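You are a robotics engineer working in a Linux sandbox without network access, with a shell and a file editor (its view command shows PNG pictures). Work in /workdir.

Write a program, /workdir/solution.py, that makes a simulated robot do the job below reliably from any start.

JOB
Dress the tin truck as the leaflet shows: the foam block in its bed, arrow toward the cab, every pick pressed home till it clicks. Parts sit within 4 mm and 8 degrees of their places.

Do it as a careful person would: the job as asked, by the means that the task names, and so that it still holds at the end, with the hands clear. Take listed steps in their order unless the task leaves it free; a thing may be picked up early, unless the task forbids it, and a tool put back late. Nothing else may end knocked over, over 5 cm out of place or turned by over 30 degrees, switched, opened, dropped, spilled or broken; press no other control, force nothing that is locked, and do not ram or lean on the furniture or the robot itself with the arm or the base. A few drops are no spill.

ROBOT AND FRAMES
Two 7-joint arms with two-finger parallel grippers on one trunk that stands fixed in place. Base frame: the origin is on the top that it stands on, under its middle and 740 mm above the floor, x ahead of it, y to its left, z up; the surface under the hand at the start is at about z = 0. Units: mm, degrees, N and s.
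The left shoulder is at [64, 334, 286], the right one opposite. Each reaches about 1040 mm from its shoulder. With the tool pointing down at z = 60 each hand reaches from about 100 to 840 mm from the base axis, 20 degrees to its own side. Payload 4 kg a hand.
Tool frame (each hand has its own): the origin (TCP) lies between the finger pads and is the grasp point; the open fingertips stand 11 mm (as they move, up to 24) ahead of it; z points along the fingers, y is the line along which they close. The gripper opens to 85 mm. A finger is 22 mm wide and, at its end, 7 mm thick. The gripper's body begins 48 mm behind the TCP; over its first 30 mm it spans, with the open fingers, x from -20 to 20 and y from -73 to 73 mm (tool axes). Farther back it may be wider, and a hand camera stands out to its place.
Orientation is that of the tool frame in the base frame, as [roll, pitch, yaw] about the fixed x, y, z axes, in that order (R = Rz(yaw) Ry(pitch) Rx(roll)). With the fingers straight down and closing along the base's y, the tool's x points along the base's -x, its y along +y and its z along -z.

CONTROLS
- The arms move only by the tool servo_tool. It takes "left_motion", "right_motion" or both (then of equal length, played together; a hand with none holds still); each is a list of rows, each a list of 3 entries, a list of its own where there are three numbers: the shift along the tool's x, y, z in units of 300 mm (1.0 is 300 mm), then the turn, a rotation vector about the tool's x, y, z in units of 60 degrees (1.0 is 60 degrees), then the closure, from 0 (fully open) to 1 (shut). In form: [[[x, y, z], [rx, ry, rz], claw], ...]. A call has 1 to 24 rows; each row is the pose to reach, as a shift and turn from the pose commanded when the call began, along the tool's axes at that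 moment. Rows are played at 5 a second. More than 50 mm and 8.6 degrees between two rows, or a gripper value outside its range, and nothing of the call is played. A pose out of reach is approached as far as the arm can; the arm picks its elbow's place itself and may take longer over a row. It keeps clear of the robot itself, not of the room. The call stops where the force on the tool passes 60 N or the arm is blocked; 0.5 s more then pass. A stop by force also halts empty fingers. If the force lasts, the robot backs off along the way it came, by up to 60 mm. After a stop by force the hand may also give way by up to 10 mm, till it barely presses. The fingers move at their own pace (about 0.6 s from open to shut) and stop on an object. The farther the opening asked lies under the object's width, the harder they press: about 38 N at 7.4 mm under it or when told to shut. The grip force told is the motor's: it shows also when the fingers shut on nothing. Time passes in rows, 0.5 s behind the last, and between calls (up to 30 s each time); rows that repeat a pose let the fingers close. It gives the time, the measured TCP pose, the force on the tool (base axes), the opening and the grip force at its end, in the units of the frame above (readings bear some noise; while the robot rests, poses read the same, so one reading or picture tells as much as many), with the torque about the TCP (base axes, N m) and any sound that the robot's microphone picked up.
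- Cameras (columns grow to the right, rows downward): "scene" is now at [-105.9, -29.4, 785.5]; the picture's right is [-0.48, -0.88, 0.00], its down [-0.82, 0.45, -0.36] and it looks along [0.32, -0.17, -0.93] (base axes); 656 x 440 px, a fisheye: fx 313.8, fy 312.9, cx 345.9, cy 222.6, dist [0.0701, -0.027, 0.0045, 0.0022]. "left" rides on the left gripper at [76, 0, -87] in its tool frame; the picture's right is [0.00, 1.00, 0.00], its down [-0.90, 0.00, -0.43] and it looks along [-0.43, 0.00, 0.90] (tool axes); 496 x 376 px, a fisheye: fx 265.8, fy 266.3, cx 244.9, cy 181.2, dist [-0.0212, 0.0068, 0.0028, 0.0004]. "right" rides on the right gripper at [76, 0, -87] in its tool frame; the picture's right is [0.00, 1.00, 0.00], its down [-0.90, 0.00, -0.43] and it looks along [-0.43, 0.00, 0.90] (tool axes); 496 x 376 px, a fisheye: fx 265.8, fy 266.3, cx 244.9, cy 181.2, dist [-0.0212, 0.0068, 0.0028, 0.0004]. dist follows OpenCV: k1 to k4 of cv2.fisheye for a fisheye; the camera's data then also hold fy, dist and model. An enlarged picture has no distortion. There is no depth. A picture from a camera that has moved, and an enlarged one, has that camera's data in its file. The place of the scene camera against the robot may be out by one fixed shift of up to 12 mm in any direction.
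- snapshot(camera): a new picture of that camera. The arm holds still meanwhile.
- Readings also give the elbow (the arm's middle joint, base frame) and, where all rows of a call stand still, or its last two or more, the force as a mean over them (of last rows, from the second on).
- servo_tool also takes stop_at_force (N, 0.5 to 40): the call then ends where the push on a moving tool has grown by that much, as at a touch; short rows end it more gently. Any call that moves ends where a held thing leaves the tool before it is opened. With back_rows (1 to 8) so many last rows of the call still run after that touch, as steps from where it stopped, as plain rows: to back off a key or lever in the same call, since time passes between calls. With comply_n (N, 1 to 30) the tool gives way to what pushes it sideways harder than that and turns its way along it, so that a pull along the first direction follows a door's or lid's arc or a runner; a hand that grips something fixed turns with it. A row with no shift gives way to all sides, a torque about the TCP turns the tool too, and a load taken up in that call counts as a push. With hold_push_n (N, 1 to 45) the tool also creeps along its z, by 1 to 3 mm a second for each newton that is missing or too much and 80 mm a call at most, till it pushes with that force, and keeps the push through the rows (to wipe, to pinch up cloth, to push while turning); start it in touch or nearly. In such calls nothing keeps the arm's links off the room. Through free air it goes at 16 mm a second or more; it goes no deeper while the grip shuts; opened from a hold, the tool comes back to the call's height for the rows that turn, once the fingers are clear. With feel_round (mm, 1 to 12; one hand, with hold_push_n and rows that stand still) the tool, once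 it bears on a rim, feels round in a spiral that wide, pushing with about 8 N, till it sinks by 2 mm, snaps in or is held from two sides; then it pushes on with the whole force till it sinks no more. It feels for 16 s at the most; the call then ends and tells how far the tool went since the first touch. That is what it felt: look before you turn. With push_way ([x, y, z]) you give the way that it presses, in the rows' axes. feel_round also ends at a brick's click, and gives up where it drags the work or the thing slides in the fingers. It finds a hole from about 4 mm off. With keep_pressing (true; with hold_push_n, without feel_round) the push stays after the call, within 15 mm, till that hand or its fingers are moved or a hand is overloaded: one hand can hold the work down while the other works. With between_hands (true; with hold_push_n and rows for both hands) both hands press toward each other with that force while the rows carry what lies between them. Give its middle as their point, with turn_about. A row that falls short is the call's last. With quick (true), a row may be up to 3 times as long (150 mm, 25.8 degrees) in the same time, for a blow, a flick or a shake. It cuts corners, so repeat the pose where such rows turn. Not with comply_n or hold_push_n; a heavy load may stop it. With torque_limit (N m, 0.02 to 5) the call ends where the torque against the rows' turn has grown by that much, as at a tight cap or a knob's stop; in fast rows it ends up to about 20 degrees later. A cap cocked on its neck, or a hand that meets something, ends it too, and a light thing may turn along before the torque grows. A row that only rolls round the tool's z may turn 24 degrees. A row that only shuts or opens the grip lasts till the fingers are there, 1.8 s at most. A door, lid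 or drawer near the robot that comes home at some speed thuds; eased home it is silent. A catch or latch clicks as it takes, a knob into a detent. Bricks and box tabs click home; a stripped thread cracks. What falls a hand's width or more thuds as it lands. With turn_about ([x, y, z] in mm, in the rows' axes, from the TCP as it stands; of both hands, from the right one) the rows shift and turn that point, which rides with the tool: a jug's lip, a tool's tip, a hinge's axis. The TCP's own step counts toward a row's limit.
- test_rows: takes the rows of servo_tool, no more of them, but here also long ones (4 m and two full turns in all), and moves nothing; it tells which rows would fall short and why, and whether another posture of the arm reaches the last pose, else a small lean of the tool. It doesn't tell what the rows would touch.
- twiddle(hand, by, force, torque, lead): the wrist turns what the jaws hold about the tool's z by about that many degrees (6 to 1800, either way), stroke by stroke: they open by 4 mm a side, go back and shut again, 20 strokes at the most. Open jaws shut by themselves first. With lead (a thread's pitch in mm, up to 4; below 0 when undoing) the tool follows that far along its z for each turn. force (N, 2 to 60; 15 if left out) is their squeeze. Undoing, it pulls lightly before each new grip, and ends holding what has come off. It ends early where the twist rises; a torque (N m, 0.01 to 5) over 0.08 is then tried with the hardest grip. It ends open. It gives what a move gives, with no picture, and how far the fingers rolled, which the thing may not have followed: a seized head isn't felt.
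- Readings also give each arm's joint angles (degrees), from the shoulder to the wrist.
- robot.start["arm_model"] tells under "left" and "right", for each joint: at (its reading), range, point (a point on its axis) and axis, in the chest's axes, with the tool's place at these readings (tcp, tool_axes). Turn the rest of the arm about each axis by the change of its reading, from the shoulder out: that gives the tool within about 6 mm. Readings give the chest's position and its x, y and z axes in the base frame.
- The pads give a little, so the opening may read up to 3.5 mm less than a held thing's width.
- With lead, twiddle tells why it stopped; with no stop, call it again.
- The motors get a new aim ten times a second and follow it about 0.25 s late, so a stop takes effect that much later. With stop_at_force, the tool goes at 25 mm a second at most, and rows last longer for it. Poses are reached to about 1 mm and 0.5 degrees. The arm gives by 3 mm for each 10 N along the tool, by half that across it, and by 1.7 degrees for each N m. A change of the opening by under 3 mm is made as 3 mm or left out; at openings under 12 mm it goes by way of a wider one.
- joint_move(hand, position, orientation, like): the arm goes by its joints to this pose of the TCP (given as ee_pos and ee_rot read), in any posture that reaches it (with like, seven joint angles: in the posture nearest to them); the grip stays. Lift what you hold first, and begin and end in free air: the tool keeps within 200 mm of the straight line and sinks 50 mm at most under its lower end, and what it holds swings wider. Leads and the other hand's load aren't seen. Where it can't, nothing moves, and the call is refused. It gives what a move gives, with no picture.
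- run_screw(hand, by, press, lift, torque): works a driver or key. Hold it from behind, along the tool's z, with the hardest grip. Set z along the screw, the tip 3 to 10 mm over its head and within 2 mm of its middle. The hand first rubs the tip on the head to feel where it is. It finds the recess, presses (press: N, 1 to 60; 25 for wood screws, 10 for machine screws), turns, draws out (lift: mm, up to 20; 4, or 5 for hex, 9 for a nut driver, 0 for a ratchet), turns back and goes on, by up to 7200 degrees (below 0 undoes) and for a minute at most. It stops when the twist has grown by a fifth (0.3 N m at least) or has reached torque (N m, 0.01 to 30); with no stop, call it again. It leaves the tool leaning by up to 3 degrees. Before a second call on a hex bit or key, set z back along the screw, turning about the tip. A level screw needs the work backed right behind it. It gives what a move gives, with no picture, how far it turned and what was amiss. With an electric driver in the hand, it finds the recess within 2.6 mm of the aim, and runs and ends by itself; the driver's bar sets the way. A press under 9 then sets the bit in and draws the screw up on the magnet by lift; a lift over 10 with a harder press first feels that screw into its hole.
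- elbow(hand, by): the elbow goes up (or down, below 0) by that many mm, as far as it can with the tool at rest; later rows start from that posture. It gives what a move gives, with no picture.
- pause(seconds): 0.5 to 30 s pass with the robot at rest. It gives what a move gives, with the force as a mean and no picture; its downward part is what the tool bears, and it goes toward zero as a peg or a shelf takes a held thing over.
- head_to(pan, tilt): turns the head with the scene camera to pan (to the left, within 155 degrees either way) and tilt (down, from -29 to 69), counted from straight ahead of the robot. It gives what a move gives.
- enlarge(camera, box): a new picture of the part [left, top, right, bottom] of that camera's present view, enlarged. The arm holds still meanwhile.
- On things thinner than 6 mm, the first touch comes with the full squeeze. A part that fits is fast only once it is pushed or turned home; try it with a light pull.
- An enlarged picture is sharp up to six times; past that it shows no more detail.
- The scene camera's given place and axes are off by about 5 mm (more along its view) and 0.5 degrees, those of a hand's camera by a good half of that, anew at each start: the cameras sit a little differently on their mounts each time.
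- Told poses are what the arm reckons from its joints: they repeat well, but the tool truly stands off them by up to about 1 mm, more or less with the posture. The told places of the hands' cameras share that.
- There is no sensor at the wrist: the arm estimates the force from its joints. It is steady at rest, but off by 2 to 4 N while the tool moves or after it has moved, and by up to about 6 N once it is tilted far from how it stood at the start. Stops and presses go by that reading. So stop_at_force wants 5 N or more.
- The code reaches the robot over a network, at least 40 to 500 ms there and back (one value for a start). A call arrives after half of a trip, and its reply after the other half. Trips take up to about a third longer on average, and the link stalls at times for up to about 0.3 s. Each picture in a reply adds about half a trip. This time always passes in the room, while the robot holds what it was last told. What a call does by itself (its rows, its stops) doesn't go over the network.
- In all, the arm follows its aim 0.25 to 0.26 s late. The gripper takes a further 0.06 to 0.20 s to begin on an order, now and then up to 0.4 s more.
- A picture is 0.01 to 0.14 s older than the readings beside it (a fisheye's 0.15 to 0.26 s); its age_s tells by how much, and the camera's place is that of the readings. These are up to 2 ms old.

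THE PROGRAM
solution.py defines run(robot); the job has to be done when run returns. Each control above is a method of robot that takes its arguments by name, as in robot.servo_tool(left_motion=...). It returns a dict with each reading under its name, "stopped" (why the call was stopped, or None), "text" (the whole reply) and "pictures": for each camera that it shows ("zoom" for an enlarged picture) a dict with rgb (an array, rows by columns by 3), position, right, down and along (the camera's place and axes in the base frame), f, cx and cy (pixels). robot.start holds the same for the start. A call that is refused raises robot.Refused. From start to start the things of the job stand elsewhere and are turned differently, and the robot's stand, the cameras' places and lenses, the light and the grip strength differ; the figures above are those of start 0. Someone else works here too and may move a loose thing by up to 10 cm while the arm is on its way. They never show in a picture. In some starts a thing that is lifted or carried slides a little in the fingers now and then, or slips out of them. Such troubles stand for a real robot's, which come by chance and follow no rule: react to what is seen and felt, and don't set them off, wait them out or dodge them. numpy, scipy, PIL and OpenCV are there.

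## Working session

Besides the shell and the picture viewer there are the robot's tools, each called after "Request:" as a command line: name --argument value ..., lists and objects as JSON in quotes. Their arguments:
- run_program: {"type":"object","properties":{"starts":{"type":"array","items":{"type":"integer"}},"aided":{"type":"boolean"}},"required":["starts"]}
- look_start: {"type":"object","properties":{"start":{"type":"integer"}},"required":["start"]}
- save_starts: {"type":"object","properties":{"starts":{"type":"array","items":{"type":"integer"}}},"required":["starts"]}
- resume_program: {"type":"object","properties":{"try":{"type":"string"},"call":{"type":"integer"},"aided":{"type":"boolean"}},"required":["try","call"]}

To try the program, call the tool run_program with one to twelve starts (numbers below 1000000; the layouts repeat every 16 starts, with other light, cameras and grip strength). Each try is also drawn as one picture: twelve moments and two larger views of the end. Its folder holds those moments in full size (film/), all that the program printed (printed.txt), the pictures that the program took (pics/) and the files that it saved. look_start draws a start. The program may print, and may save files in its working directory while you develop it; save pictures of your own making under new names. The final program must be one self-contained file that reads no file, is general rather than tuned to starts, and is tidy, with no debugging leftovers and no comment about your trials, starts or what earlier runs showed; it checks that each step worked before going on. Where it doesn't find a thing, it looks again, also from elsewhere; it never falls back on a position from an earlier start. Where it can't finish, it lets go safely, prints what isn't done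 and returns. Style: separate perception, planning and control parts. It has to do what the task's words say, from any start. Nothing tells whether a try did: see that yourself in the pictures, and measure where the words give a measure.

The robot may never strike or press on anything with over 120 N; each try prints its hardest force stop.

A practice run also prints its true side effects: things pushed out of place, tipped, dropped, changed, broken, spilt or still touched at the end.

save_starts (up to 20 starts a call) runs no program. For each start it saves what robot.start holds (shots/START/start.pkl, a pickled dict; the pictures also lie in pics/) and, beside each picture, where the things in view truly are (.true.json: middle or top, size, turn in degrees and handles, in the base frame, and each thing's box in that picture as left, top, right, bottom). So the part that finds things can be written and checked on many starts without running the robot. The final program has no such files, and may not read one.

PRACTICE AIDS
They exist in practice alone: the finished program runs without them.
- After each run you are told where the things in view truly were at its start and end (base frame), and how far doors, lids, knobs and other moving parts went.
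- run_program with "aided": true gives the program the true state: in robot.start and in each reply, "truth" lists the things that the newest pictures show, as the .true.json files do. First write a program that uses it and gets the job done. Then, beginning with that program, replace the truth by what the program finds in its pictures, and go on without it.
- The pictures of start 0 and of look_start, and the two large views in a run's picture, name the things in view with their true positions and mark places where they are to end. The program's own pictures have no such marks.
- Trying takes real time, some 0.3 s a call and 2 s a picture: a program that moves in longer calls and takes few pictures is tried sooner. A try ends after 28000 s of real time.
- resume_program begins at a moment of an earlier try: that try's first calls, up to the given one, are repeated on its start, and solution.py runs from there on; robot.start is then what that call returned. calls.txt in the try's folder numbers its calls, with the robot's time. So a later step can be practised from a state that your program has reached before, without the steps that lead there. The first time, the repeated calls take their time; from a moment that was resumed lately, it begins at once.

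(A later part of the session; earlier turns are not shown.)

```bash
cd /workdir; cat src/74_handling*
```

```text
# =============================================================================
# The job: handling the picks
# =============================================================================

# How far a pick may sit off its planned place in the fingers: along and about the axes of `Handler.handle`.
GRIP_SLACK = {"stem": (4, 1, 4, 2, 10, 12), "face": (5, 1, 5, 2, 12, 2), "head": (4, 1, 4, 10, 12, 10)}


class Handler:
    """Takes picks up, passes them between the hands, and lays them down."""

    def __init__(self, arms, scene, pilot, lookout):
        self.arms, self.scene, self.pilot, self.lookout = arms, scene, pilot, lookout
        self.hand = self.kind = self.grip = None    # of the pick that is being carried

    def held(self):
        return Pick(self.kind, self.arms.tool(self.hand) @ inverse(self.grip.tool))

    def handle(self):
        """The point between the fingers, with z along the pick and y across the pads."""
        tool, axis = self.arms.tool(self.hand), self.held().frame[:3, 2]
        return frame_along(axis, place(tool, self.grip.middle), np.cross(tool[:3, 1], axis))

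    def hold(self, hand, pick, grip, measured=False):
        """Note that a hand has a pick where it is now. Till it is measured, a blade may sit askew between the pads."""
        self.hand, self.kind = hand, pick.kind
        self.grip = replace(grip, tool=inverse(pick.frame) @ self.arms.tool(hand))
        balls = place_balls(inverse(self.grip.tool), pick.kind.balls)
        if grip.part == "face" and not measured:
            balls[:, 3] += 0.09 * np.linalg.norm(balls[:, :3] - grip.middle, axis=1)
        self.arms.load[hand] = balls

    def has(self, hand, grip):
        """Whether the fingers' gap fits the grip."""
        return grip.width - 4.2 < self.arms.gap(hand) < grip.width + 5

    def check_hold(self):
        if not self.has(self.hand, self.grip):
            spot, name = self.held().middle, self.kind.name
            self.let_go()
            raise Lost(f"the {name} has slipped out of the fingers", spot)

    def grasp(self, hand, tool, grip):
        """Go in from the stand-off and pinch; if that fails, back out again."""
        arms = self.arms
        stopped = arms.slide(hand, tool @ shift(-40 * Z), tool @ shift(-25 * Z), row_mm=15, stop_at_force=20)
        stopped = stopped or arms.slide(hand, tool, row_mm=4, stop_at_force=8)
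        if not stopped or apart(arms.tool(hand), tool)[0] < 4:
            arms.set_gap(hand, grip.width - 8)
            if self.has(hand, grip):
                return
        arms.set_gap(hand, grip.opening)
        arms.slide(hand, tool @ shift(-STAND_OFF * Z))
        raise Setback("the fingers missed the pick")

    def let_go(self, spare=0.0):
        hand, release = self.hand, self.grip.release + spare
        self.arms.load[hand] = np.zeros((0, 4))
        self.hand = self.kind = self.grip = None
        self.arms.set_gap(hand, release)
        self.arms.slide(hand, self.arms.tool(hand) @ shift(-(45 + 5 * spare) * Z), row_mm=12)

    def take(self, pick, taking, pictures):
        """Take up a loose pick that the pictures show."""
        arms, hand, grip = self.arms, taking.hand, taking.grip
        tool = pick.frame @ grip.tool
        arms.set_gap(hand, grip.opening)
        self.pilot.go(hand, tool @ shift(-STAND_OFF * Z), [tool, shift(taking.departure[-1]) @ tool])
        self.grasp(hand, self.aim_again(hand, pick, grip, pictures), grip)
        self.scene.loose.remove(pick)
        self.hold(hand, pick, grip)
        arms.slide(hand, *(shift(taking.departure) @ arms.tool(hand)), row_mm=5, stop_at_force=15)
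        self.check_hold()

    def aim_again(self, hand, pick, grip, pictures):
        """From just before a pick, check that it is still there; gives the corrected tool pose."""
        picture, screens = self.lookout.pick_picture(hand, pick), self.scene.fixtures()
        fit = fit_pick(pick.kind, pick.frame, [*pictures, picture], screens, [1.5] * len(pictures) + [0.3],
                       reaches=(4, 2, 1.5, 1))
        view = (picture, fit.frame, in_view(pick.kind, fit.frame, picture, screens))
        if pick_score(pick.kind, [view]) < UNSEEN - 0.04 or np.linalg.norm(fit.head - pick.head) > 8:
            self.scene.loose.remove(pick)
            raise Lost(f"the {pick.kind.name} is no longer where it was", pick.middle)
        middle, tool = place(grip.tool, grip.middle), pick.frame @ grip.tool
        correction = place(fit.frame, middle) - place(pick.frame, middle)
        headroom = screens.headroom(place_balls(tool, hand_balls(grip.width)))
        correction[2] = max(correction[2], 0.6 - headroom) if headroom > 1 else 0
        pick.frame = shift(correction) @ pick.frame
        return shift(correction) @ tool

    def best_view(self, tool, needed, shunned=()):
        """The other hand's best pose to see the pick held at a tool pose, clear of the `needed` space; and its cost."""
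        pick, world = Pick(self.kind, tool @ inverse(self.grip.tool)), self.scene.world()
        eyes = eyes_round(pick.middle, (25, 40, 55, 68, 80), (220, 330), 20)
        stems = place(pick.frame, np.outer([-pick.kind.foot, -pick.kind.foot / 2, 0], Z))
        holder = np.vstack([arm_balls(self.hand, posture(self.hand, tool))[1],
                            place_balls(tool, hand_balls(self.grip.width))])
        tools = looking_poses(pick.middle, eyes)
        costs = (pick_view_costs(world.plus(holder=holder), pick, eyes, [place(tool, CAMERA_MOUNT[:3, 3])])
                 + backdrop_costs(world, self.scene.table, pick.kind, eyes, stems))[:, None]
        for view in shunned:
            costs = np.where(apart(tools, view)[1] < 45, np.inf, costs)
        return self.pilot.choose(OTHER[self.hand], tools, costs, world.plus(holder=needed), margin=40, spot=pick.middle)

    def watch(self, needed):
        """Bring the other hand's camera to a good view of the held pick."""
        other, shunned = OTHER[self.hand], []
        for _ in range(4):
            view, _ = self.best_view(self.arms.tool(self.hand), needed, shunned)
            if view is None:
                break
            self.pilot.used.append((other, view))
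            with contextlib.suppress(NoWay):
                return self.arms.travel(self.pilot.world(other), other, view)
            shunned.append(view)
        raise NoWay("no place from which to see the pick in the hand")

    def measure(self):
        """Measure the pick in the hand with both hands' cameras, from where they are."""
        self.check_hold()
        kind, guess, handle = self.kind, self.held(), self.handle()
        pictures = [self.lookout.pick_picture(side, guess) for side in (self.hand, OTHER[self.hand])]

        def fitted(frame):
            return fit_pick(kind, frame, pictures, self.scene.fixtures(), (0.2, 1.0), handle,
                            GRIP_SLACK[self.grip.part])

        fit = best_fit(fitted, kind, guess.frame)
        if fit.score < CLEAR:
            slips = turn(Y, np.arange(-60, 61, 4.0))[:, None] @ shift(grid([-8, 0, 8], [0], [-8, 0, 8]))
            frames = (handle @ slips @ inverse(handle) @ guess.frame).reshape(-1, 4, 4)
            other = best_fit(fitted, kind, frames[rough_scores(kind, frames, pictures).argmax()])
            fit = other if other.score > fit.score + 0.03 else fit
        self.check_hold()
        if fit.score < LIKELY:
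            raise Setback(f"the {kind.name} is hard to make out in the hand")
        self.hold(self.hand, fit, self.grip, measured=True)

    def hand_over(self, taker):
        """Pass the pick to the other hand, which takes it with the grip `taker`."""
        arms, hand, other = self.arms, self.hand, OTHER[self.hand]
        frame = find_meeting(self.scene.world(), hand, self.kind, self.grip, taker, arms.postures(), self.pilot.used)
        if frame is None:
            raise NoWay("no place to pass the pick on")
        arms.set_gap(other, taker.opening)
        self.pilot.go(hand, frame @ self.grip.tool)
        self.check_hold()
        waiting = taker.tool @ shift(-(STAND_OFF + 10) * Z)
        if self.kind.flat:    # the waiting hand would see it edge on
            self.watch(arms.body(hand))
            self.measure()
        arms.travel(self.pilot.world(other), other, self.held().frame @ waiting)
        if not self.kind.flat:
            self.measure()
        self.check_hold()
        pick = self.held()
        tool = pick.frame @ taker.tool
        if handover_room(self.grip, [taker])[0] < 1 or not reachable(self.scene.world(), other, tool[None], 2.0)[0][0]:
            raise Setback("the pick sits in the hand otherwise than planned")
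        self.grasp(other, tool, taker)
        self.let_go(4)
        self.hold(other, pick, taker)
        self.check_hold()

    def put_down(self):
        """Lay the pick on a free part of the table."""
        self.check_hold()
        tools, costs = laying_poses(self.scene, self.kind, self.grip)
        goal, _ = self.pilot.choose(self.hand, shift(30 * Z) @ tools, costs, margin=14)
        if goal is None:
            raise NoWay("no place to lay the pick down")
        self.pilot.go(self.hand, goal)
        self.arms.slide(self.hand, shift(-29 * Z) @ goal, row_mm=3, stop_at_force=6)
        self.check_hold()
        pick = self.held()
        self.let_go(4)
        self.scene.loose.append(pick.toppled())
```

```bash
cd /workdir; cat src/44_picks*
```

```text
# =============================================================================
# Perception: the picks
# =============================================================================

CLEAR, SURE, LIKELY, UNSEEN = 0.6, 0.48, 0.36, 0.3    # scores of a pick, and of its parts that no picture shows
EDGE_ON = 0.25                                        # the sine of the angle under which a flat head shows no face
SEATED_SLACK = (3, 3, 3, 2, 2, 30)                    # of a pick that stands in a hole, in mm and degrees


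@dataclass(eq=False)
class Pick:
    kind: Kind
    frame: np.ndarray
    score: float = 0.0
    spread: float = 9.0    # how far its head or tip may be off

    @property
    def head(self):
        return place(self.frame, self.kind.head * Z)

    @property
    def tip(self):
        return place(self.frame, self.kind.tip)

    @property
    def middle(self):
        return place(self.frame, (self.kind.top - self.kind.foot) / 2 * Z)

    @property
    def standing(self):
        """Whether it is upright, as it can only be in a hole."""
        return self.frame[2, 2] > 0.95

    @property
    def balls(self):
        return place_balls(self.frame, self.kind.balls)

    def toppled(self):
        """The pick as it comes to lie when it is let go with its lower end on the table."""
        rest, along = max(self.kind.girth / 2, 5), unit(self.frame[:3, 2] * (1, 1, 0) + 1e-6 * X)
        height = -self.kind.foot if self.tip[2] < self.head[2] else self.kind.head
        pivot = place(self.frame, height * Z) * (1, 1, 0) + rest * Z
        return Pick(self.kind, frame_along(along, pivot, np.cross(Z, along)) @ shift(-height * Z))

    def overlaps(self, other):
        return (np.linalg.norm(self.head - other.head) < 25 or apart(self.frame, other.frame)[0] < 10
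                or np.linalg.norm(self.middle - other.middle) < 12)


def in_view(kind, frame, picture, screens):
    """Which of a pick's outline samples neither the screens, the robot nor its own head hide."""
    offsets = kind.outline.contour(frame, picture.eye)[0] - picture.eye
    rays, distance = unit(offsets), np.linalg.norm(offsets, axis=-1)
    free = screens.plus(robot=picture.robot_balls).depth(picture.eye, rays) > distance - 3
    head = place_balls(frame, kind.balls[kind.balls[:, 3] > 10])
    if len(head):
        free &= (ball_depth(head, picture.eye, rays) > distance) | (kind.outline.part == "head")
    if kind is SIGN:
        board = World({"board": (frame, SIGN_BOARD)})
        free &= (board.depth(picture.eye, rays) > distance) | (kind.outline.part == "head")
    if kind.flat:
        free &= (np.abs(rays @ frame[:3, 1]) > EDGE_ON) | (kind.outline.part == "stem")
    return free


def pick_score(kind, views, inset=1.5):
    """How well a pick shows in (picture, frames, samples in view) triples: 1 at best."""
    stem = kind.outline.part == "stem"
    total, count = 0.2 * UNSEEN, 0.2
    for picture, frames, free in views:
        inside, outside = edge_values(kind.outline, frames, picture, np.where(stem, inset, 2.5 if kind is SIGN else 5))
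        value = inside - np.where(stem | (kind is SIGN), 1, 0.6) * outside
        seen = np.isfinite(value) & free
        total, count = total + np.where(seen, value, 0), count + seen
    return (total / count) @ np.where(stem, kind.stem_share / stem.sum(), (1 - kind.stem_share) / (~stem).sum())


def edge_offsets(outline, frame, picture, reach):
    """For each sample: its place, its outward direction, how far out the edge is seen, and how clearly."""
    points, normals = outline.contour(frame, picture.eye)
    steps = np.linspace(-1, 1, 29) * (reach + 1.5 + 1.5 * outline.slack[:, None])
    values = picture.read(outline.colour, points[:, None] + normals[:, None] * steps[..., None])
    seen = np.isfinite(values).all(1)
    values, rows = np.nan_to_num(values), np.arange(len(points))
    total = np.cumsum(values - 0.5, 1)
    run = total - np.minimum(np.minimum.accumulate(total, 1), 0)
    last = run.argmax(1)
    after = np.minimum(last + 1, 28)
    spacing = steps[:, 1] - steps[:, 0]
    share = (values[rows, last] - 0.5) / np.maximum(values[rows, last] - values[rows, after], 1e-3)
    clear = np.clip(run[rows, last] * spacing / 0.8, 0, 1) * (last < 27) * seen
    return points, normals, steps[rows, last] + np.clip(share, 0, 1) * spacing, clear


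def fit_pick(kind, guess, pictures, screens, drift, handle=None, slack=(15, 15, 15, 20, 20, 30),
             reaches=(7, 5, 3, 2, 1.5, 1)):
    """Fit a pick to the edges in the pictures.

    `drift` is how far each camera may be off. `slack` is how far the guess may be off, along and about the axes
    of `handle`. The colours may show a flat pick's stem and head somewhat swollen or shrunk.
    """
    handle = guess @ shift(kind.head * Z) if handle is None else handle
    slacks = [(off, off, off, 0.4, 1.5) for off in np.broadcast_to(drift, len(pictures))]
    prior = 1 / np.concatenate([slack, *slacks]) ** 2
    parts = (kind.outline.part[:, None] == ["stem", "head"]) & kind.flat
    steps, frame = np.zeros(len(prior)), guess
    for reach in reaches:
        rows = []
        for index, picture in enumerate(pictures):
            own, swell = np.split(6 + 5 * index + np.arange(5), [3])
            points, normals, offset, clear = edge_offsets(kind.outline, shift(steps[own]) @ frame, picture, reach)
            slope = np.zeros((len(points), len(steps)))
            slope[:, :3], slope[:, own], slope[:, swell] = normals @ handle[:3, :3], normals, parts
            slope[:, 3:6] = np.radians(np.cross(points - place(handle, steps[:3]), normals) @ handle[:3, :3])
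            noise = np.hypot(kind.outline.slack, 0.4 / picture.pixels_per_mm(points[0]))
            rows.append((slope, offset - parts @ steps[swell], clear * in_view(kind, frame, picture, screens), noise))
        slopes, offsets, clear, noise = map(np.concatenate, zip(*rows))
        change = np.zeros(len(steps))
        for tolerance in (reach, reach / 2, reach / 4, reach / 4):
            weight = clear / noise ** 2 / (1 + (offsets - slopes @ change) ** 2 / (noise ** 2 + tolerance ** 2)) ** 2
            information = (slopes.T * weight) @ slopes + np.diag(prior)
            change = np.linalg.solve(information, slopes.T @ (weight * offsets) - prior * steps)
        steps += change
        frame = handle @ nudge(steps[:6]) @ inverse(handle) @ guess
    views = [(picture, shift(offset) @ frame, in_view(kind, frame, picture, screens))
             for picture, offset in zip(pictures, steps[6:].reshape(-1, 5)[:, :3])]
    ends = place(inverse(handle) @ frame, [kind.tip, kind.head * Z])
    levers = [np.hstack([np.eye(3), np.radians(np.cross(np.eye(3), end)).T]) for end in ends]
    covariance = np.linalg.inv(information)[:6, :6]
    spread = np.sqrt(max(np.linalg.eigvalsh(lever @ covariance @ lever.T)[-1] for lever in levers))
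    return Pick(kind, frame, float(pick_score(kind, views)), float(spread))


def best_fit(fitted, kind, guess):
    """The best of the fits from several starts along the stem: a flat pick has few edges that run across it."""
    fits = [fitted(guess @ shift(step * Z)) for step in ((0, -5, 5, -10, 10) if kind.flat else (0,))]
    return max(fits, key=lambda fit: fit.score - 0.004 * np.linalg.norm(fit.frame[:3, 3] - guess[:3, 3]))


def resting_pick(kind, guess, pictures, screens, drift, **options):
    """Fit a pick; its score suffers if it would float in the air or sink into something."""
    pick = fit_pick(kind, guess, pictures, screens, drift, **options)
    balls = pick.balls
    gaps = screens.gaps(balls)
    sunk = -min(gaps[kind.balls[:, 2] > 0].min(), (balls[:, 2] - balls[:, 3]).min())
    pick.score -= 0.01 * (max(0, sunk - 3 * drift - 3) + max(0, gaps.min() - 3 * drift - 3))
    if kind is SIGN and not any(shows_lettering(pick.frame, picture) for picture in pictures):
        pick.score -= 0.25
    return pick


def settled(pick, pictures, screens, drift):
    """The better fit of a flat pick that is nearly level on the table: it rests on its collar and its head."""
    kind, along = pick.kind, unit(pick.frame[:3, 2] * (1, 1, 0))
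    if not kind.flat or pick.middle[2] > 20:
        return pick
    collar = 4.5 if kind is SIGN else 7
    frame = frame_along(along + (kind.girth / 2 - collar) / kind.top * Z, pick.frame[:3, 3] * (1, 1, 0) + collar * Z,
                        np.cross(Z, along))
    level = (10, 0.3, 10, 0.2, 10, 1)
    fit = best_fit(lambda start: fit_pick(kind, start, pictures, screens, drift, slack=level), kind, frame)
    return fit if fit.score > pick.score - 0.04 else pick


def shows_lettering(frame, picture):
    """Whether the middle of the sign's nearer face is lighter than its black borders."""
    face = 2.5 * np.sign(place(inverse(frame), picture.eye)[1])
    points = place(frame, grid(np.arange(-24, 25), [face], SIGN.head + np.array([-9, 0, 9]))).reshape(-1, 3, 3)
    low, middle, high = look_up(picture.map("light"), picture.project(points)).mean(0)
    return middle - max(low, high) > 0.12


@functools.lru_cache(maxsize=None)
def attitudes(count, rolls, sweep=180):
    """Turns whose z axes are spread evenly over all directions; x is level at the first roll."""
    height, heading = 1 - (2 * np.arange(count) + 1) / count, np.arange(count) * 137.508
    frames = turn(Z, heading) @ turn(X, np.degrees(np.arccos(height)))
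    return (frames[:, None] @ turn(Z, np.arange(rolls) * sweep / rolls)).reshape(-1, 4, 4)


def rough_scores(kind, frames, pictures):
    return pick_score(kind, [(picture, frames, True) for picture in pictures], 2.8)


def frames_through(kind, anchor, height, pictures):
    """The likeliest frames of a pick whose axis, at `height`, passes through `anchor`."""
    frames = shift(anchor) @ attitudes(*((1500, 3) if kind.flat else (500, 1))) @ shift(-height * Z)
    frames = frames[place(frames, [kind.tip, kind.top * Z])[..., 2].min(1) > -12]
    scores = rough_scores(kind, frames, pictures) + 0.03 * frames[:, 2, 2] * (not kind.flat)
    for _ in range(3):
        best = frames[scores.argmax()]
        scores[angle_between(frames[:, :3, 2], best[:3, 2]) < 12] = -1
        yield best


def peaks(picture, colour, size):
    """Pixels at which a patch of a colour, about `size` pixels in radius, stands out, and by how much."""
    shrink = max(1, int(size / 4))
    small = cv2.resize(picture.map(colour), None, fx=1 / shrink, fy=1 / shrink, interpolation=cv2.INTER_AREA)
    if colour == "black":    # fill in the lettering
        small = cv2.morphologyEx(small, cv2.MORPH_CLOSE, np.ones((3, 3)))
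    patch, round_it = (cv2.GaussianBlur(small, (0, 0), share * size / shrink) for share in (0.55, 1.3))
    response = 2 * (patch - round_it)
    rows, columns = np.nonzero((response >= cv2.dilate(response, np.ones((7, 7)))) & (response > 0.2))
    return zip((np.column_stack([columns, rows]) + 0.5) * shrink - 0.5, response[rows, columns])


def anchors(colour, radius, rest, pictures, screens, plausible):
    """Points at which the pictures agree on a patch of a colour, the best first; `rest` is its usual height."""
    heights, found = np.arange(4, 230, 4.0), []
    sizes = {picture: radius * picture.pixels_per_mm(picture.aim(rest)) for picture in pictures}
    for picture in pictures:
        for pixel, response in peaks(picture, colour, sizes[picture]):
            points = picture.on_level(np.tile(pixel, (len(heights), 1)), heights[:, None])
            total, count = np.zeros(len(heights)), np.full(len(heights), 0.3)
            for other in pictures:
                share = other.sees(points, 3) * unit(other.eye - points)[:, 2] ** 2
                if share.any():
                    share *= shows(other, points, screens, 3)
                    blurred = other.map(colour, 0.3 * sizes[other])
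                    total += share * np.nan_to_num(look_up(blurred, other.project(points)))
                    count += share
            agreement = total / count + 0.1 * np.exp(-((heights - rest) / 15) ** 2)
            best = agreement.argmax()
            if shows(picture, points[best, None], screens, 0)[0] and unit(picture.eye - points[best])[2] > 0.25:
                found.append((agreement[best] * np.sqrt(response) * (1 if picture.lens is None else 0.8), points[best]))
    points = []
    for _, point in sorted(found, key=lambda item: -item[0]):
        if all(np.linalg.norm(point - other) > 22 for other in points) and plausible(point):
            points.append(point)
    return points


def shows(picture, points, screens, border=5):
    """Whether points lie in a picture and none of the screens stands well in front of them."""
    offsets = points - picture.eye
    depth = screens.depth(picture.eye, unit(offsets))
    return picture.sees(points, border) & (depth > np.linalg.norm(offsets, axis=-1) - 45)


def clearest(pictures, point, screens, count=4):
    """The pictures that show a point best."""
    seeing = [picture for picture in pictures if shows(picture, point[None], screens)[0]]
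    return sorted(seeing, key=lambda picture: -picture.pixels_per_mm(point) * unit(picture.eye - point)[2])[:count]


def candidates(kind, count, pictures, screens, seats, plausible, drift, known):
    """Picks of a kind that the pictures may show: standing in one of the seats, or at a patch of colour."""
    found = []
    for seat in seats:
        frames = seat[None]
        if kind.flat:
            frames = (seat @ shift(grid([-6, 0, 6], [-6, 0, 6], [0]))[:, None] @ turn(Z, ROLLS[:12])).reshape(-1, 4, 4)
        showing = clearest(pictures, place(seat, kind.head * Z), screens)
        scores = rough_scores(kind, frames, showing) if showing else np.zeros(1)
        if scores.max() > 0.2:
            found.append(resting_pick(kind, frames[scores.argmax()], showing, screens, drift, slack=SEATED_SLACK))
    rest = 5 if kind.flat else kind.girth / 2
    patch = 20 if kind is SIGN else 13 if kind.flat else 0.45 * kind.girth
    searches = [(kind.colour, patch, rest, kind.head), ("stem", 6, rest + 2, 3)]
    for colour, radius, rest, height in searches[:1 if kind is SIGN else 2]:
        tries = count + (7 if kind is SIGN else 3)
        for anchor in anchors(colour, radius, rest, pictures, screens, plausible):
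            clear = [pick for pick in distinct(found, known) if pick.score > CLEAR]
            if len(clear) >= count or not tries:
                break
            if all(ball_room(pick.balls, np.array([[*anchor, 0]])) > 8 for pick in clear + known):
                showing, tries = clearest(pictures, anchor, screens), tries - 1
                found += [resting_pick(kind, frame, showing, screens, drift)
                          for frame in (frames_through(kind, anchor, height, showing) if showing else ())]
    return [pick for pick in found if pick.score > LIKELY and plausible(pick.head)]


def distinct(picks, known=()):
    """The best of the picks, without those that stand for the same thing as a better or a known one."""
    kept = []
    for pick in sorted(picks, key=lambda pick: -pick.score):
        if not any(pick.overlaps(other) for other in [*kept, *known]):
            kept.append(pick)
    return kept


def find_picks(wanted, pictures, screens, seats, plausible, drift, known=()):
    """As many as can be found of the `wanted` kinds, other than the `known` picks."""
    found, chosen = [], []
    for kind in sorted(set(wanted), key=SEARCH_ORDER.index):
        clear = [pick for pick in found if pick.score > CLEAR]
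        found += candidates(kind, wanted.count(kind), pictures, screens, seats, plausible, drift, [*known, *clear])
    for pick in sorted(found, key=lambda pick: -pick.score):
        if sum(other.kind is pick.kind for other in chosen) < wanted.count(pick.kind):
            chosen += distinct([pick], [*known, *chosen])
    return chosen
```

```bash
cd /workdir; cat src/70_looking* src/80_job* src/73_shifting*
```

```text
# =============================================================================
# The job: looking
# =============================================================================

ROUGH, FINE = 2.5, 0.7    # how far a camera may be off before and after its calibration


class Lookout:
    """Takes the pictures that keep the scene up to date."""

    def __init__(self, arms, scene, pilot):
        self.arms, self.scene, self.pilot = arms, scene, pilot

    def overview(self, spot, hands=HANDS, leans=(0, 10, 20, 30)):
        """A whole and an enlarged picture from high above a spot."""
        eyes = eyes_round(spot, leans, [SURVEY_HEIGHT])
        hand = self.pilot.face(spot, eyes, 0.2 * angle_between(eyes - spot, Z), hands)
        return [self.arms.picture(hand), self.arms.picture(hand, SURVEY_BOX)]

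    def survey(self):
        """Find the large things, looking again from elsewhere while some are missing; gives the pictures."""
        pictures = []
        for offset in (0 * Z, np.array([-70.0, 90, 0])):
            for hand, x, y in SURVEY:
                with contextlib.suppress(Setback):
                    pictures += self.overview(np.array([x, y, 0]) + offset, [hand])
            for camera in self.arms.cameras.values():
                own = [picture for picture in pictures if picture.camera is camera and picture.lens is None]
                camera.grey = table_grey(own) if own else camera.grey
            missing = self.scene.read_survey(pictures)
            if not missing:
                break
        if "truck" in missing or "foam" in missing:
            raise Setback("not found: " + ", ".join(missing))
        return pictures

    def foam_picture(self, hand, margin=22.0):
        return self.arms.close_up(hand, place(self.scene.frames["foam"], HOLES), margin)

    def look_at_foam(self, hands=HANDS):
        """Locate the foam by its rings from above; gives the picture and the rings."""
        scene, earlier = self.scene, []
        for _ in range(5):
            foam = scene.frames["foam"]
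            spot = place(foam, 95 * Z)
            eyes = eyes_round(spot, (0, 12, 24), (240, 320))
            costs = (0.15 * angle_between(eyes - spot, Z) + 6 * sameness(spot, eyes, earlier, 20)
                     + 8 * hidden_share(scene.world(), eyes, place(foam, HOLES[scene.free_holes()] + Z)))
            picture = self.foam_picture(self.pilot.face(spot, eyes, costs, hands), 35)
            moved = foam_by_heads(picture, foam, scene.home)
            if moved is not None:
                scene.move_foam(moved)
                continue
            guesses = (foam @ upright(np.array([0, -16, 16]), 0, 0) if scene.loaded
                       else [*(foam @ turn(Z, [0, 180])), foam_by_colours(picture, foam)])
            found = locate_foam(picture, guesses, scene.free_holes())
            if found:
                scene.move_foam(found[0])
                return picture, found[1]
            earlier.append(picture.eye)
            self.find_foam_anew(hands)
        raise Setback("the foam's holes are not in sight")

    def find_foam_anew(self, hands):
        """Look from high above for a foam block, or a loaded truck, that is not where it was."""
        scene = self.scene
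        if scene.loaded:
            self.find_truck_anew()
            scene.frames["foam"] = scene.bed()
            return
        last, bed = (frame[:3, 3] * (1, 1, 0) for frame in (scene.frames["foam"], scene.bed()))
        pictures = self.overview(last, hands) + self.overview(bed, hands)
        rough = find_foam(pictures)
        if rough is not None and np.linalg.norm(rough[:3, 3] - bed) < 80:
            rough = find_foam(pictures, BED_FLOOR[2])
        if rough is not None:
            scene.frames["foam"] = rough

    def find_truck_anew(self):
        spots = place(self.scene.frames["truck"], np.outer([-150, 0, 150], X))
        truck = find_truck(sum((self.overview(spot) for spot in spots), []), self.scene.table)
        if truck is not None:
            self.scene.frames["truck"] = truck

    def calibrate(self, hand):
        """Calibrate a hand's camera on the foam."""
        sightings = [self.look_at_foam([hand])]
        turns = [self.arms.tool(hand)]
        while len(sightings) < 4 and len(turns) < 7:
            foam = self.scene.frames["foam"]
            spot = place(foam, 95 * Z)
            eyes = eyes_round(spot, (15, 30, 42), (220, 300))
            turned = np.min([apart(looking_poses(spot, eyes), tool)[1] for tool in turns], 0)
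            costs = (12 * hidden_share(self.scene.world(), eyes, place(foam, HOLES + Z))
                     + 6 * sameness(spot, eyes, [picture.eye for picture, _ in sightings], 50))
            self.pilot.face(spot, eyes, costs[:, None] + 0.1 * np.maximum(0, 75 - turned), [hand])
            turns.append(self.arms.tool(hand))
            picture = self.foam_picture(hand)
            rings = find_rings(picture, foam, 10)
            if len(rings) >= 6 and fit_foam(picture, rings, foam)[1] < 0.3:
                sightings.append((picture, rings))
        foam, miss = calibrate(sightings, self.scene.frames["foam"])
        if miss > 1.5:
            self.arms.cameras[hand].mount = np.eye(4)
            raise Setback("the views of the foam disagree")
        self.scene.move_foam(foam)

    def look_at_bed(self, hand):
        """Measure the truck's frame by the rim of its bed."""
        for _ in range(3):
            truck, pictures = self.scene.frames["truck"], []
            spot = place(truck, BED_FLOOR * (1, 1, 0) + BED_RIM["height"] * Z)
            for side in (-1, 1):
                eyes = eyes_round(spot, (0, 10, 20), (230,))
                wanted = place(truck, (-15, 70 * side, 220)) + spot - truck[:3, 3]
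                self.pilot.face(spot, eyes, 0.05 * np.linalg.norm(eyes - wanted, axis=1), [hand])
                pictures.append(self.arms.close_up(hand, spot + 80 * directions_round([90], 90), 45))
            truck, match = fit_truck(pictures, truck)
            if match > 0.06:
                self.scene.frames["truck"] = truck
                return
            self.find_truck_anew()
        raise Setback("the truck's bed is not in sight")

    def look_at_rack(self, name):
        rack = self.scene.frames[name]
        pictures = sum((self.overview(spot) for spot in place(rack, np.outer([-110, 110], X))), [])
        found = find_rack(pictures, BOXES[name][0])
        if found is not None and apart(found, rack)[0] < 40:
            self.scene.frames[name] = found

    def hideouts(self):
        """Spots at which picks escape the view from above, each with the way from which to look and its lean."""
        frames, spots = self.scene.frames, []
        for name, height, places in (("square rack", 90, [(0, 0, 0, 1), (0, 0, 1, -1)]),
                                     ("truck", 20, [(-217, 0, -1, 0), (217, 0, 1, 0)]),
                                     ("long rack", 80, [(-110, 0, -1, 1), (110, 0, 1, 1)]),
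                                     ("truck", 20, [(x, 90 * side, 0, side) for side in (-1, 1) for x in (-110, 110)])):
            spots += [(place(frames[name], (x, y, height)), frames[name][:3, :3] @ unit((dx, dy, 0)))
                      for x, y, dx, dy in places if name in frames]
        return spots

    def look_aslant(self, spot, side):
        eyes = eyes_round(spot, (35, 45, 55), (330, 420), 15)
        wanted = spot + 330 * unit(side + Z)
        costs = (0.08 * angle_between(eyes - spot, wanted - spot)
                 + 8 * hidden_share(self.scene.fixtures(), eyes, spot[None]))
        return self.arms.close_up(self.pilot.face(spot, eyes, costs), spot, 150)

    def search(self, kinds, pictures=(), near=None):
        """Look for picks until the kinds are all found: near a spot, from above, and then from the sides."""
        pictures, doubtful = list(pictures), []
        above = [np.array([x, y, 0.0]) for _, x, y in SURVEY] if not pictures else []
        if near is not None:
            above = [near * (1, 1, 0), *sorted(above, key=lambda spot: np.linalg.norm(spot - near))]
        looks = [(None, None)] * bool(pictures) + [(spot, None) for spot in above] + self.hideouts()
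        for spot, side in looks:
            wanted, showing = [kind for kind in self.scene.missing() if kind in kinds], pictures
            if not wanted:
                return
            if spot is not None:
                try:
                    fresh = self.overview(spot) if side is None else [self.look_aslant(spot, side)]
                except NoWay:
                    continue
                showing, pictures = fresh + clearest(pictures, spot, self.scene.fixtures(), 3), pictures + fresh
            found = self.scene.find(wanted, showing, ROUGH)
            self.scene.loose += [pick for pick in found if pick.score > SURE]
            doubtful += [pick for pick in found if pick.score <= SURE]
        for pick in distinct(doubtful, self.scene.loose):
            if pick.kind in self.scene.missing():
                self.scene.loose.append(pick)

    def examine(self, pick):
        """Measure a loose pick from several sides; gives it anew, with the pictures."""
        kind, pictures, hands, best = pick.kind, [], HANDS, pick
        for count in range(1, 6):
            eyes = eyes_round(best.middle, (0, 20, 35, 50, 62), (230, 350))
            costs = pick_view_costs(self.scene.lacking(pick).world(), best, eyes, [picture.eye for picture in pictures])
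            hands = [self.pilot.face(best.middle, eyes, costs, hands)]
            pictures.append(self.arms.close_up(hands[0], place(best.frame, [kind.tip, kind.top * Z]), 50))
            if count == 1:
                continue
            fits = [resting_pick(kind, best.frame, pictures, self.scene.fixtures(), FINE)]
            if fits[0].score < CLEAR:
                fits += self.scene.lacking(pick).find([kind], pictures, FINE)
            fit = settled(max(fits, key=lambda fit: fit.score), pictures, self.scene.fixtures(), FINE)
            best = fit if fit.score > LIKELY else best
            if fit.score > (CLEAR if count < 3 else SURE) and fit.spread < 2.5 or fit.score < UNSEEN:
                break
        self.scene.loose.remove(pick)
        if fit.score < LIKELY + 0.04:
            raise Lost(f"the {kind.name} is not where it was seen", pick.middle)
        fit.frame = shift(np.clip((fit.balls[:, 3] - fit.balls[:, 2]).max(), 0, 3) * Z) @ fit.frame
        self.scene.loose.append(fit)
        return fit, pictures

    def pick_picture(self, hand, pick, margin=28.0):
        return self.arms.close_up(hand, place(pick.frame, [pick.kind.tip, pick.kind.top * Z]), margin)

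    def foam_has_left(self, hand):
        """Whether a hand's camera, from where it is, shows the foam far from where it was."""
        return foam_by_heads(self.foam_picture(hand, 15), self.scene.frames["foam"], self.scene.home) is not None

    def follow_foam(self, hand):
        """Correct the foam's frame by the rings that a hand's camera sees from where it is."""
        foam, picture, world = self.scene.frames["foam"], self.foam_picture(hand, 15), self.scene.fixtures()
        if foam_by_heads(picture, foam, self.scene.home) is not None:
            return False
        holes = [hole for hole in self.scene.free_holes()
                 if hidden_share(world, picture.eye[None], place(foam, HOLES[hole, None] + Z))[0] == 0]
        for reach in (5, 13):
            rings = find_rings(picture, foam, reach, holes)
            if rings:
                foam, miss = fit_foam(picture, rings, foam, (4, 4, 0.3, 0.1, 0.1, 0.6))
                if miss < 0.5:
                    self.scene.move_foam(foam)
                    return True
        return False
# =============================================================================
# The job
# =============================================================================

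def attempt(step, tries):
    """Do a step, again after each setback; tells whether it worked in the end."""
    for _ in range(tries):
        try:
            step()
            return True
        except (Setback, ValueError, LookupError, ArithmeticError) as setback:    # or a reckoning that came to nothing
            print("setback:", setback)
    return False


class Job:
    def __init__(self, robot):
        self.arms, self.scene = Arms(robot), Scene()
        self.pilot = Pilot(self.arms, self.scene)
        self.lookout = Lookout(self.arms, self.scene, self.pilot)
        self.loader = Loader(self.arms, self.scene, self.pilot, self.lookout)
        self.shifter = Shifter(self.arms, self.scene, self.pilot, self.lookout)
        self.planter = Planter(self.arms, self.scene, self.pilot, self.lookout, self.shifter)
        self.carrier = None    # the hand that carries the foam

    def look_round(self):
        pictures = self.lookout.survey()
        foam = self.scene.frames["foam"]
        self.carrier = min(HANDS, key=lambda hand: np.linalg.norm(SHOULDER[hand] - foam[:3, 3]))
        self.lookout.calibrate(self.carrier)
        foam = self.scene.frames["foam"]
        self.scene.read_survey(pictures)
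        self.scene.frames["foam"] = foam
        self.lookout.search(self.scene.missing(), pictures)

    def load_foam(self):
        if self.planter.handler.hand is not None:
            self.planter.handler.put_down()
        for pick in self.loader.in_the_way():
            self.planter.lay_aside(pick)
        self.lookout.look_at_foam([self.carrier])
        if not self.loader.hides_rim():
            self.lookout.look_at_bed(self.carrier)
        if not self.loader.in_bed():
            self.loader.load(self.carrier)
            self.lookout.look_at_foam([self.carrier])
        if not self.loader.in_bed():
            raise Setback("the foam does not sit right in the bed")
        self.scene.loaded = True

    def plant(self, index):
        kind = LEAFLET[index][0]
        try:
            self.planter.plant(index)
        except Lost as loss:
            attempt(self.lookout.look_at_foam, 1)
            self.lookout.search(self.scene.missing(), near=loss.spot)
            raise
        self.scene.home[index] = kind

    def plant_all(self):
        """Go through the leaflet, and once more through the holes that stayed empty."""
        for tries in (9, 6):
            for index in self.scene.free_holes():
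                self.planter.begin()
                attempt(functools.partial(self.plant, index), tries)

    def clear_away(self):
        if self.planter.handler.hand is not None:
            attempt(self.planter.handler.put_down, 3)
        if self.scene.loaded:
            attempt(self.shifter.roll_back, 3)
        attempt(self.pilot.park_both, 2)

    def report(self):
        if not self.scene.loaded:
            print("not done: the foam is not in the bed")
        for index in self.scene.free_holes():
            print(f"not done: the {LEAFLET[index][0].name} at {LEAFLET[index][1]} is not home")

    def do(self):
        if attempt(self.look_round, 2) and attempt(self.load_foam, 6):
            attempt(functools.partial(self.lookout.calibrate, OTHER[self.carrier]), 4)
            self.plant_all()
        self.clear_away()
        self.report()


def run(robot):
    Job(robot).do()
# =============================================================================
# The job: making room for the hands
# =============================================================================

class Shifter:
    """Frees a pick: rolls the truck off it and back again, pushes the long rack a little away, or drags it out."""

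    def __init__(self, arms, scene, pilot, lookout):
        self.arms, self.scene, self.pilot, self.lookout = arms, scene, pilot, lookout
        self.rolled = 0.0      # how far the robot has pushed the truck forward
        self.shoved = False    # whether it has pushed the rack

    def best_hand(self, planner, scene, *task):
        """The hand for which a planner finds the best pose, and that pose (None if there is none)."""
        choices = {hand: planner(scene, hand, self.arms.joints(hand), *task) for hand in HANDS}
        hand = min(HANDS, key=lambda hand: choices[hand][1])
        return hand, choices[hand][0]

    def may_roll(self, distance):
        """Whether the truck can be pushed that far, and back to its place afterwards."""
        scene, back = self.scene, -self.rolled - distance
        return (can_push(scene, "truck", distance * scene.frames["truck"][:3, 0])
                and self.best_hand(pushing_pose, scene, distance)[1] is not None
                and (abs(back) < 30 or self.best_hand(pushing_pose, scene.rolled(distance), back)[1] is not None))

    def roll(self, distance):
        """Push the truck forward or back with the fingertips, and see where it stops."""
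        arms, before = self.arms, self.scene.frames["truck"]
        hand, touch = self.best_hand(pushing_pose, self.scene, distance)
        if touch is None:
            raise NoWay("no way to push the truck")
        start, end = (shift(way * before[:3, 0]) @ touch for way in (-np.sign(distance) * PUSH_RUN_UP, distance))
        arms.set_gap(hand, 0)
        self.pilot.go(hand, start, [end])
        arms.slide(hand, end, row_mm=3, stop_at_force=10)
        pushed = (arms.tool(hand) - touch)[:3, 3] @ before[:3, 0]
        arms.slide(hand, shift(-np.sign(distance) * PUSH_RUN_UP * before[:3, 0]) @ arms.tool(hand))
        self.scene.frames = self.scene.rolled(pushed).frames
        self.rolled += pushed
        if self.scene.free_holes():
            self.follow_roll()

    def follow_roll(self, hands=HANDS):
        """See where the truck stands after a push, meant or not."""
        before = self.scene.frames["truck"]
        try:
            self.lookout.look_at_foam(hands)
        finally:
            self.rolled += place(inverse(before), self.scene.frames["truck"][:3, 3])[0]

    def roll_back(self):
        if abs(self.rolled) > 12:
            self.roll(-self.rolled)
        if abs(self.rolled) > 30:
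            raise Setback("the truck is not back in its place")

    def shoves(self, pick):
        """The steps by which the long rack may be pushed away from a pick."""
        rack = self.scene.frames.get("long rack")
        if self.shoved or rack is None:
            return []
        step = -SHOVE * np.sign(place(inverse(rack), pick.middle)[1]) * rack[:3, 1]
        return [step] if can_push(self.scene, "long rack", step) else []

    def shove(self, step):
        """Push the long rack aside with the sides of the fingers, and see where it stops."""
        arms, (hand, start) = self.arms, self.best_hand(shoving_pose, self.scene, step)
        if start is None:
            raise NoWay("no way to push the rack")
        rack = World({"rack": (self.scene.frames["long rack"], LONG_RACK)})
        touch = shift(unit(step) * rack.room(place_balls(start, hand_balls(SHOVE_GAP)), table=False)) @ start
        arms.set_gap(hand, SHOVE_GAP)
        self.pilot.go(hand, start @ shift(-STAND_OFF * Z), [start])
        if arms.slide(hand, start, row_mm=3, stop_at_force=7):
            arms.slide(hand, start @ shift(-STAND_OFF * Z))
            raise Setback("the fingers did not get down beside the rack")
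        arms.slide(hand, shift(step) @ touch, row_mm=3, stop_at_force=15)
        self.shoved = True
        self.scene.frames = self.scene.pushed("long rack", (arms.tool(hand) - touch)[:3, 3] * (1, 1, 0)).frames
        clear = shift(-6 * unit(step)) @ arms.tool(hand)
        arms.slide(hand, clear, clear @ shift(-STAND_OFF * Z), row_mm=12)
        self.lookout.look_at_rack("long rack")

    def drags(self, pick):
        """The best steps by which a hand can drag a pick."""
        return [step for step in drag_steps(self.scene, pick)[:5]
                if self.best_hand(dragging_pose, self.scene, pick, step)[1] is not None][:2]

    def drag(self, pick, step):
        """Draw a flat pick over the table under the fingertips."""
        arms, (hand, touch) = self.arms, self.best_hand(dragging_pose, self.scene, pick, step)
        arms.set_gap(hand, 0)
        self.pilot.go(hand, touch @ shift(-STAND_OFF * Z), [touch, shift(step) @ touch])
        if not arms.slide(hand, touch @ shift(-8 * Z), row_mm=8, stop_at_force=10):
            arms.slide(hand, shift(-3 * Z) @ touch, row_mm=1, stop_at_force=9)
            arms.slide(hand, shift(step - Z) @ arms.tool(hand), row_mm=4, stop_at_force=15)
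            pick.frame = shift((arms.tool(hand) - touch)[:3, 3] * (1, 1, 0)) @ pick.frame
        arms.slide(hand, arms.tool(hand) @ shift(-STAND_OFF * Z), row_mm=12)
```

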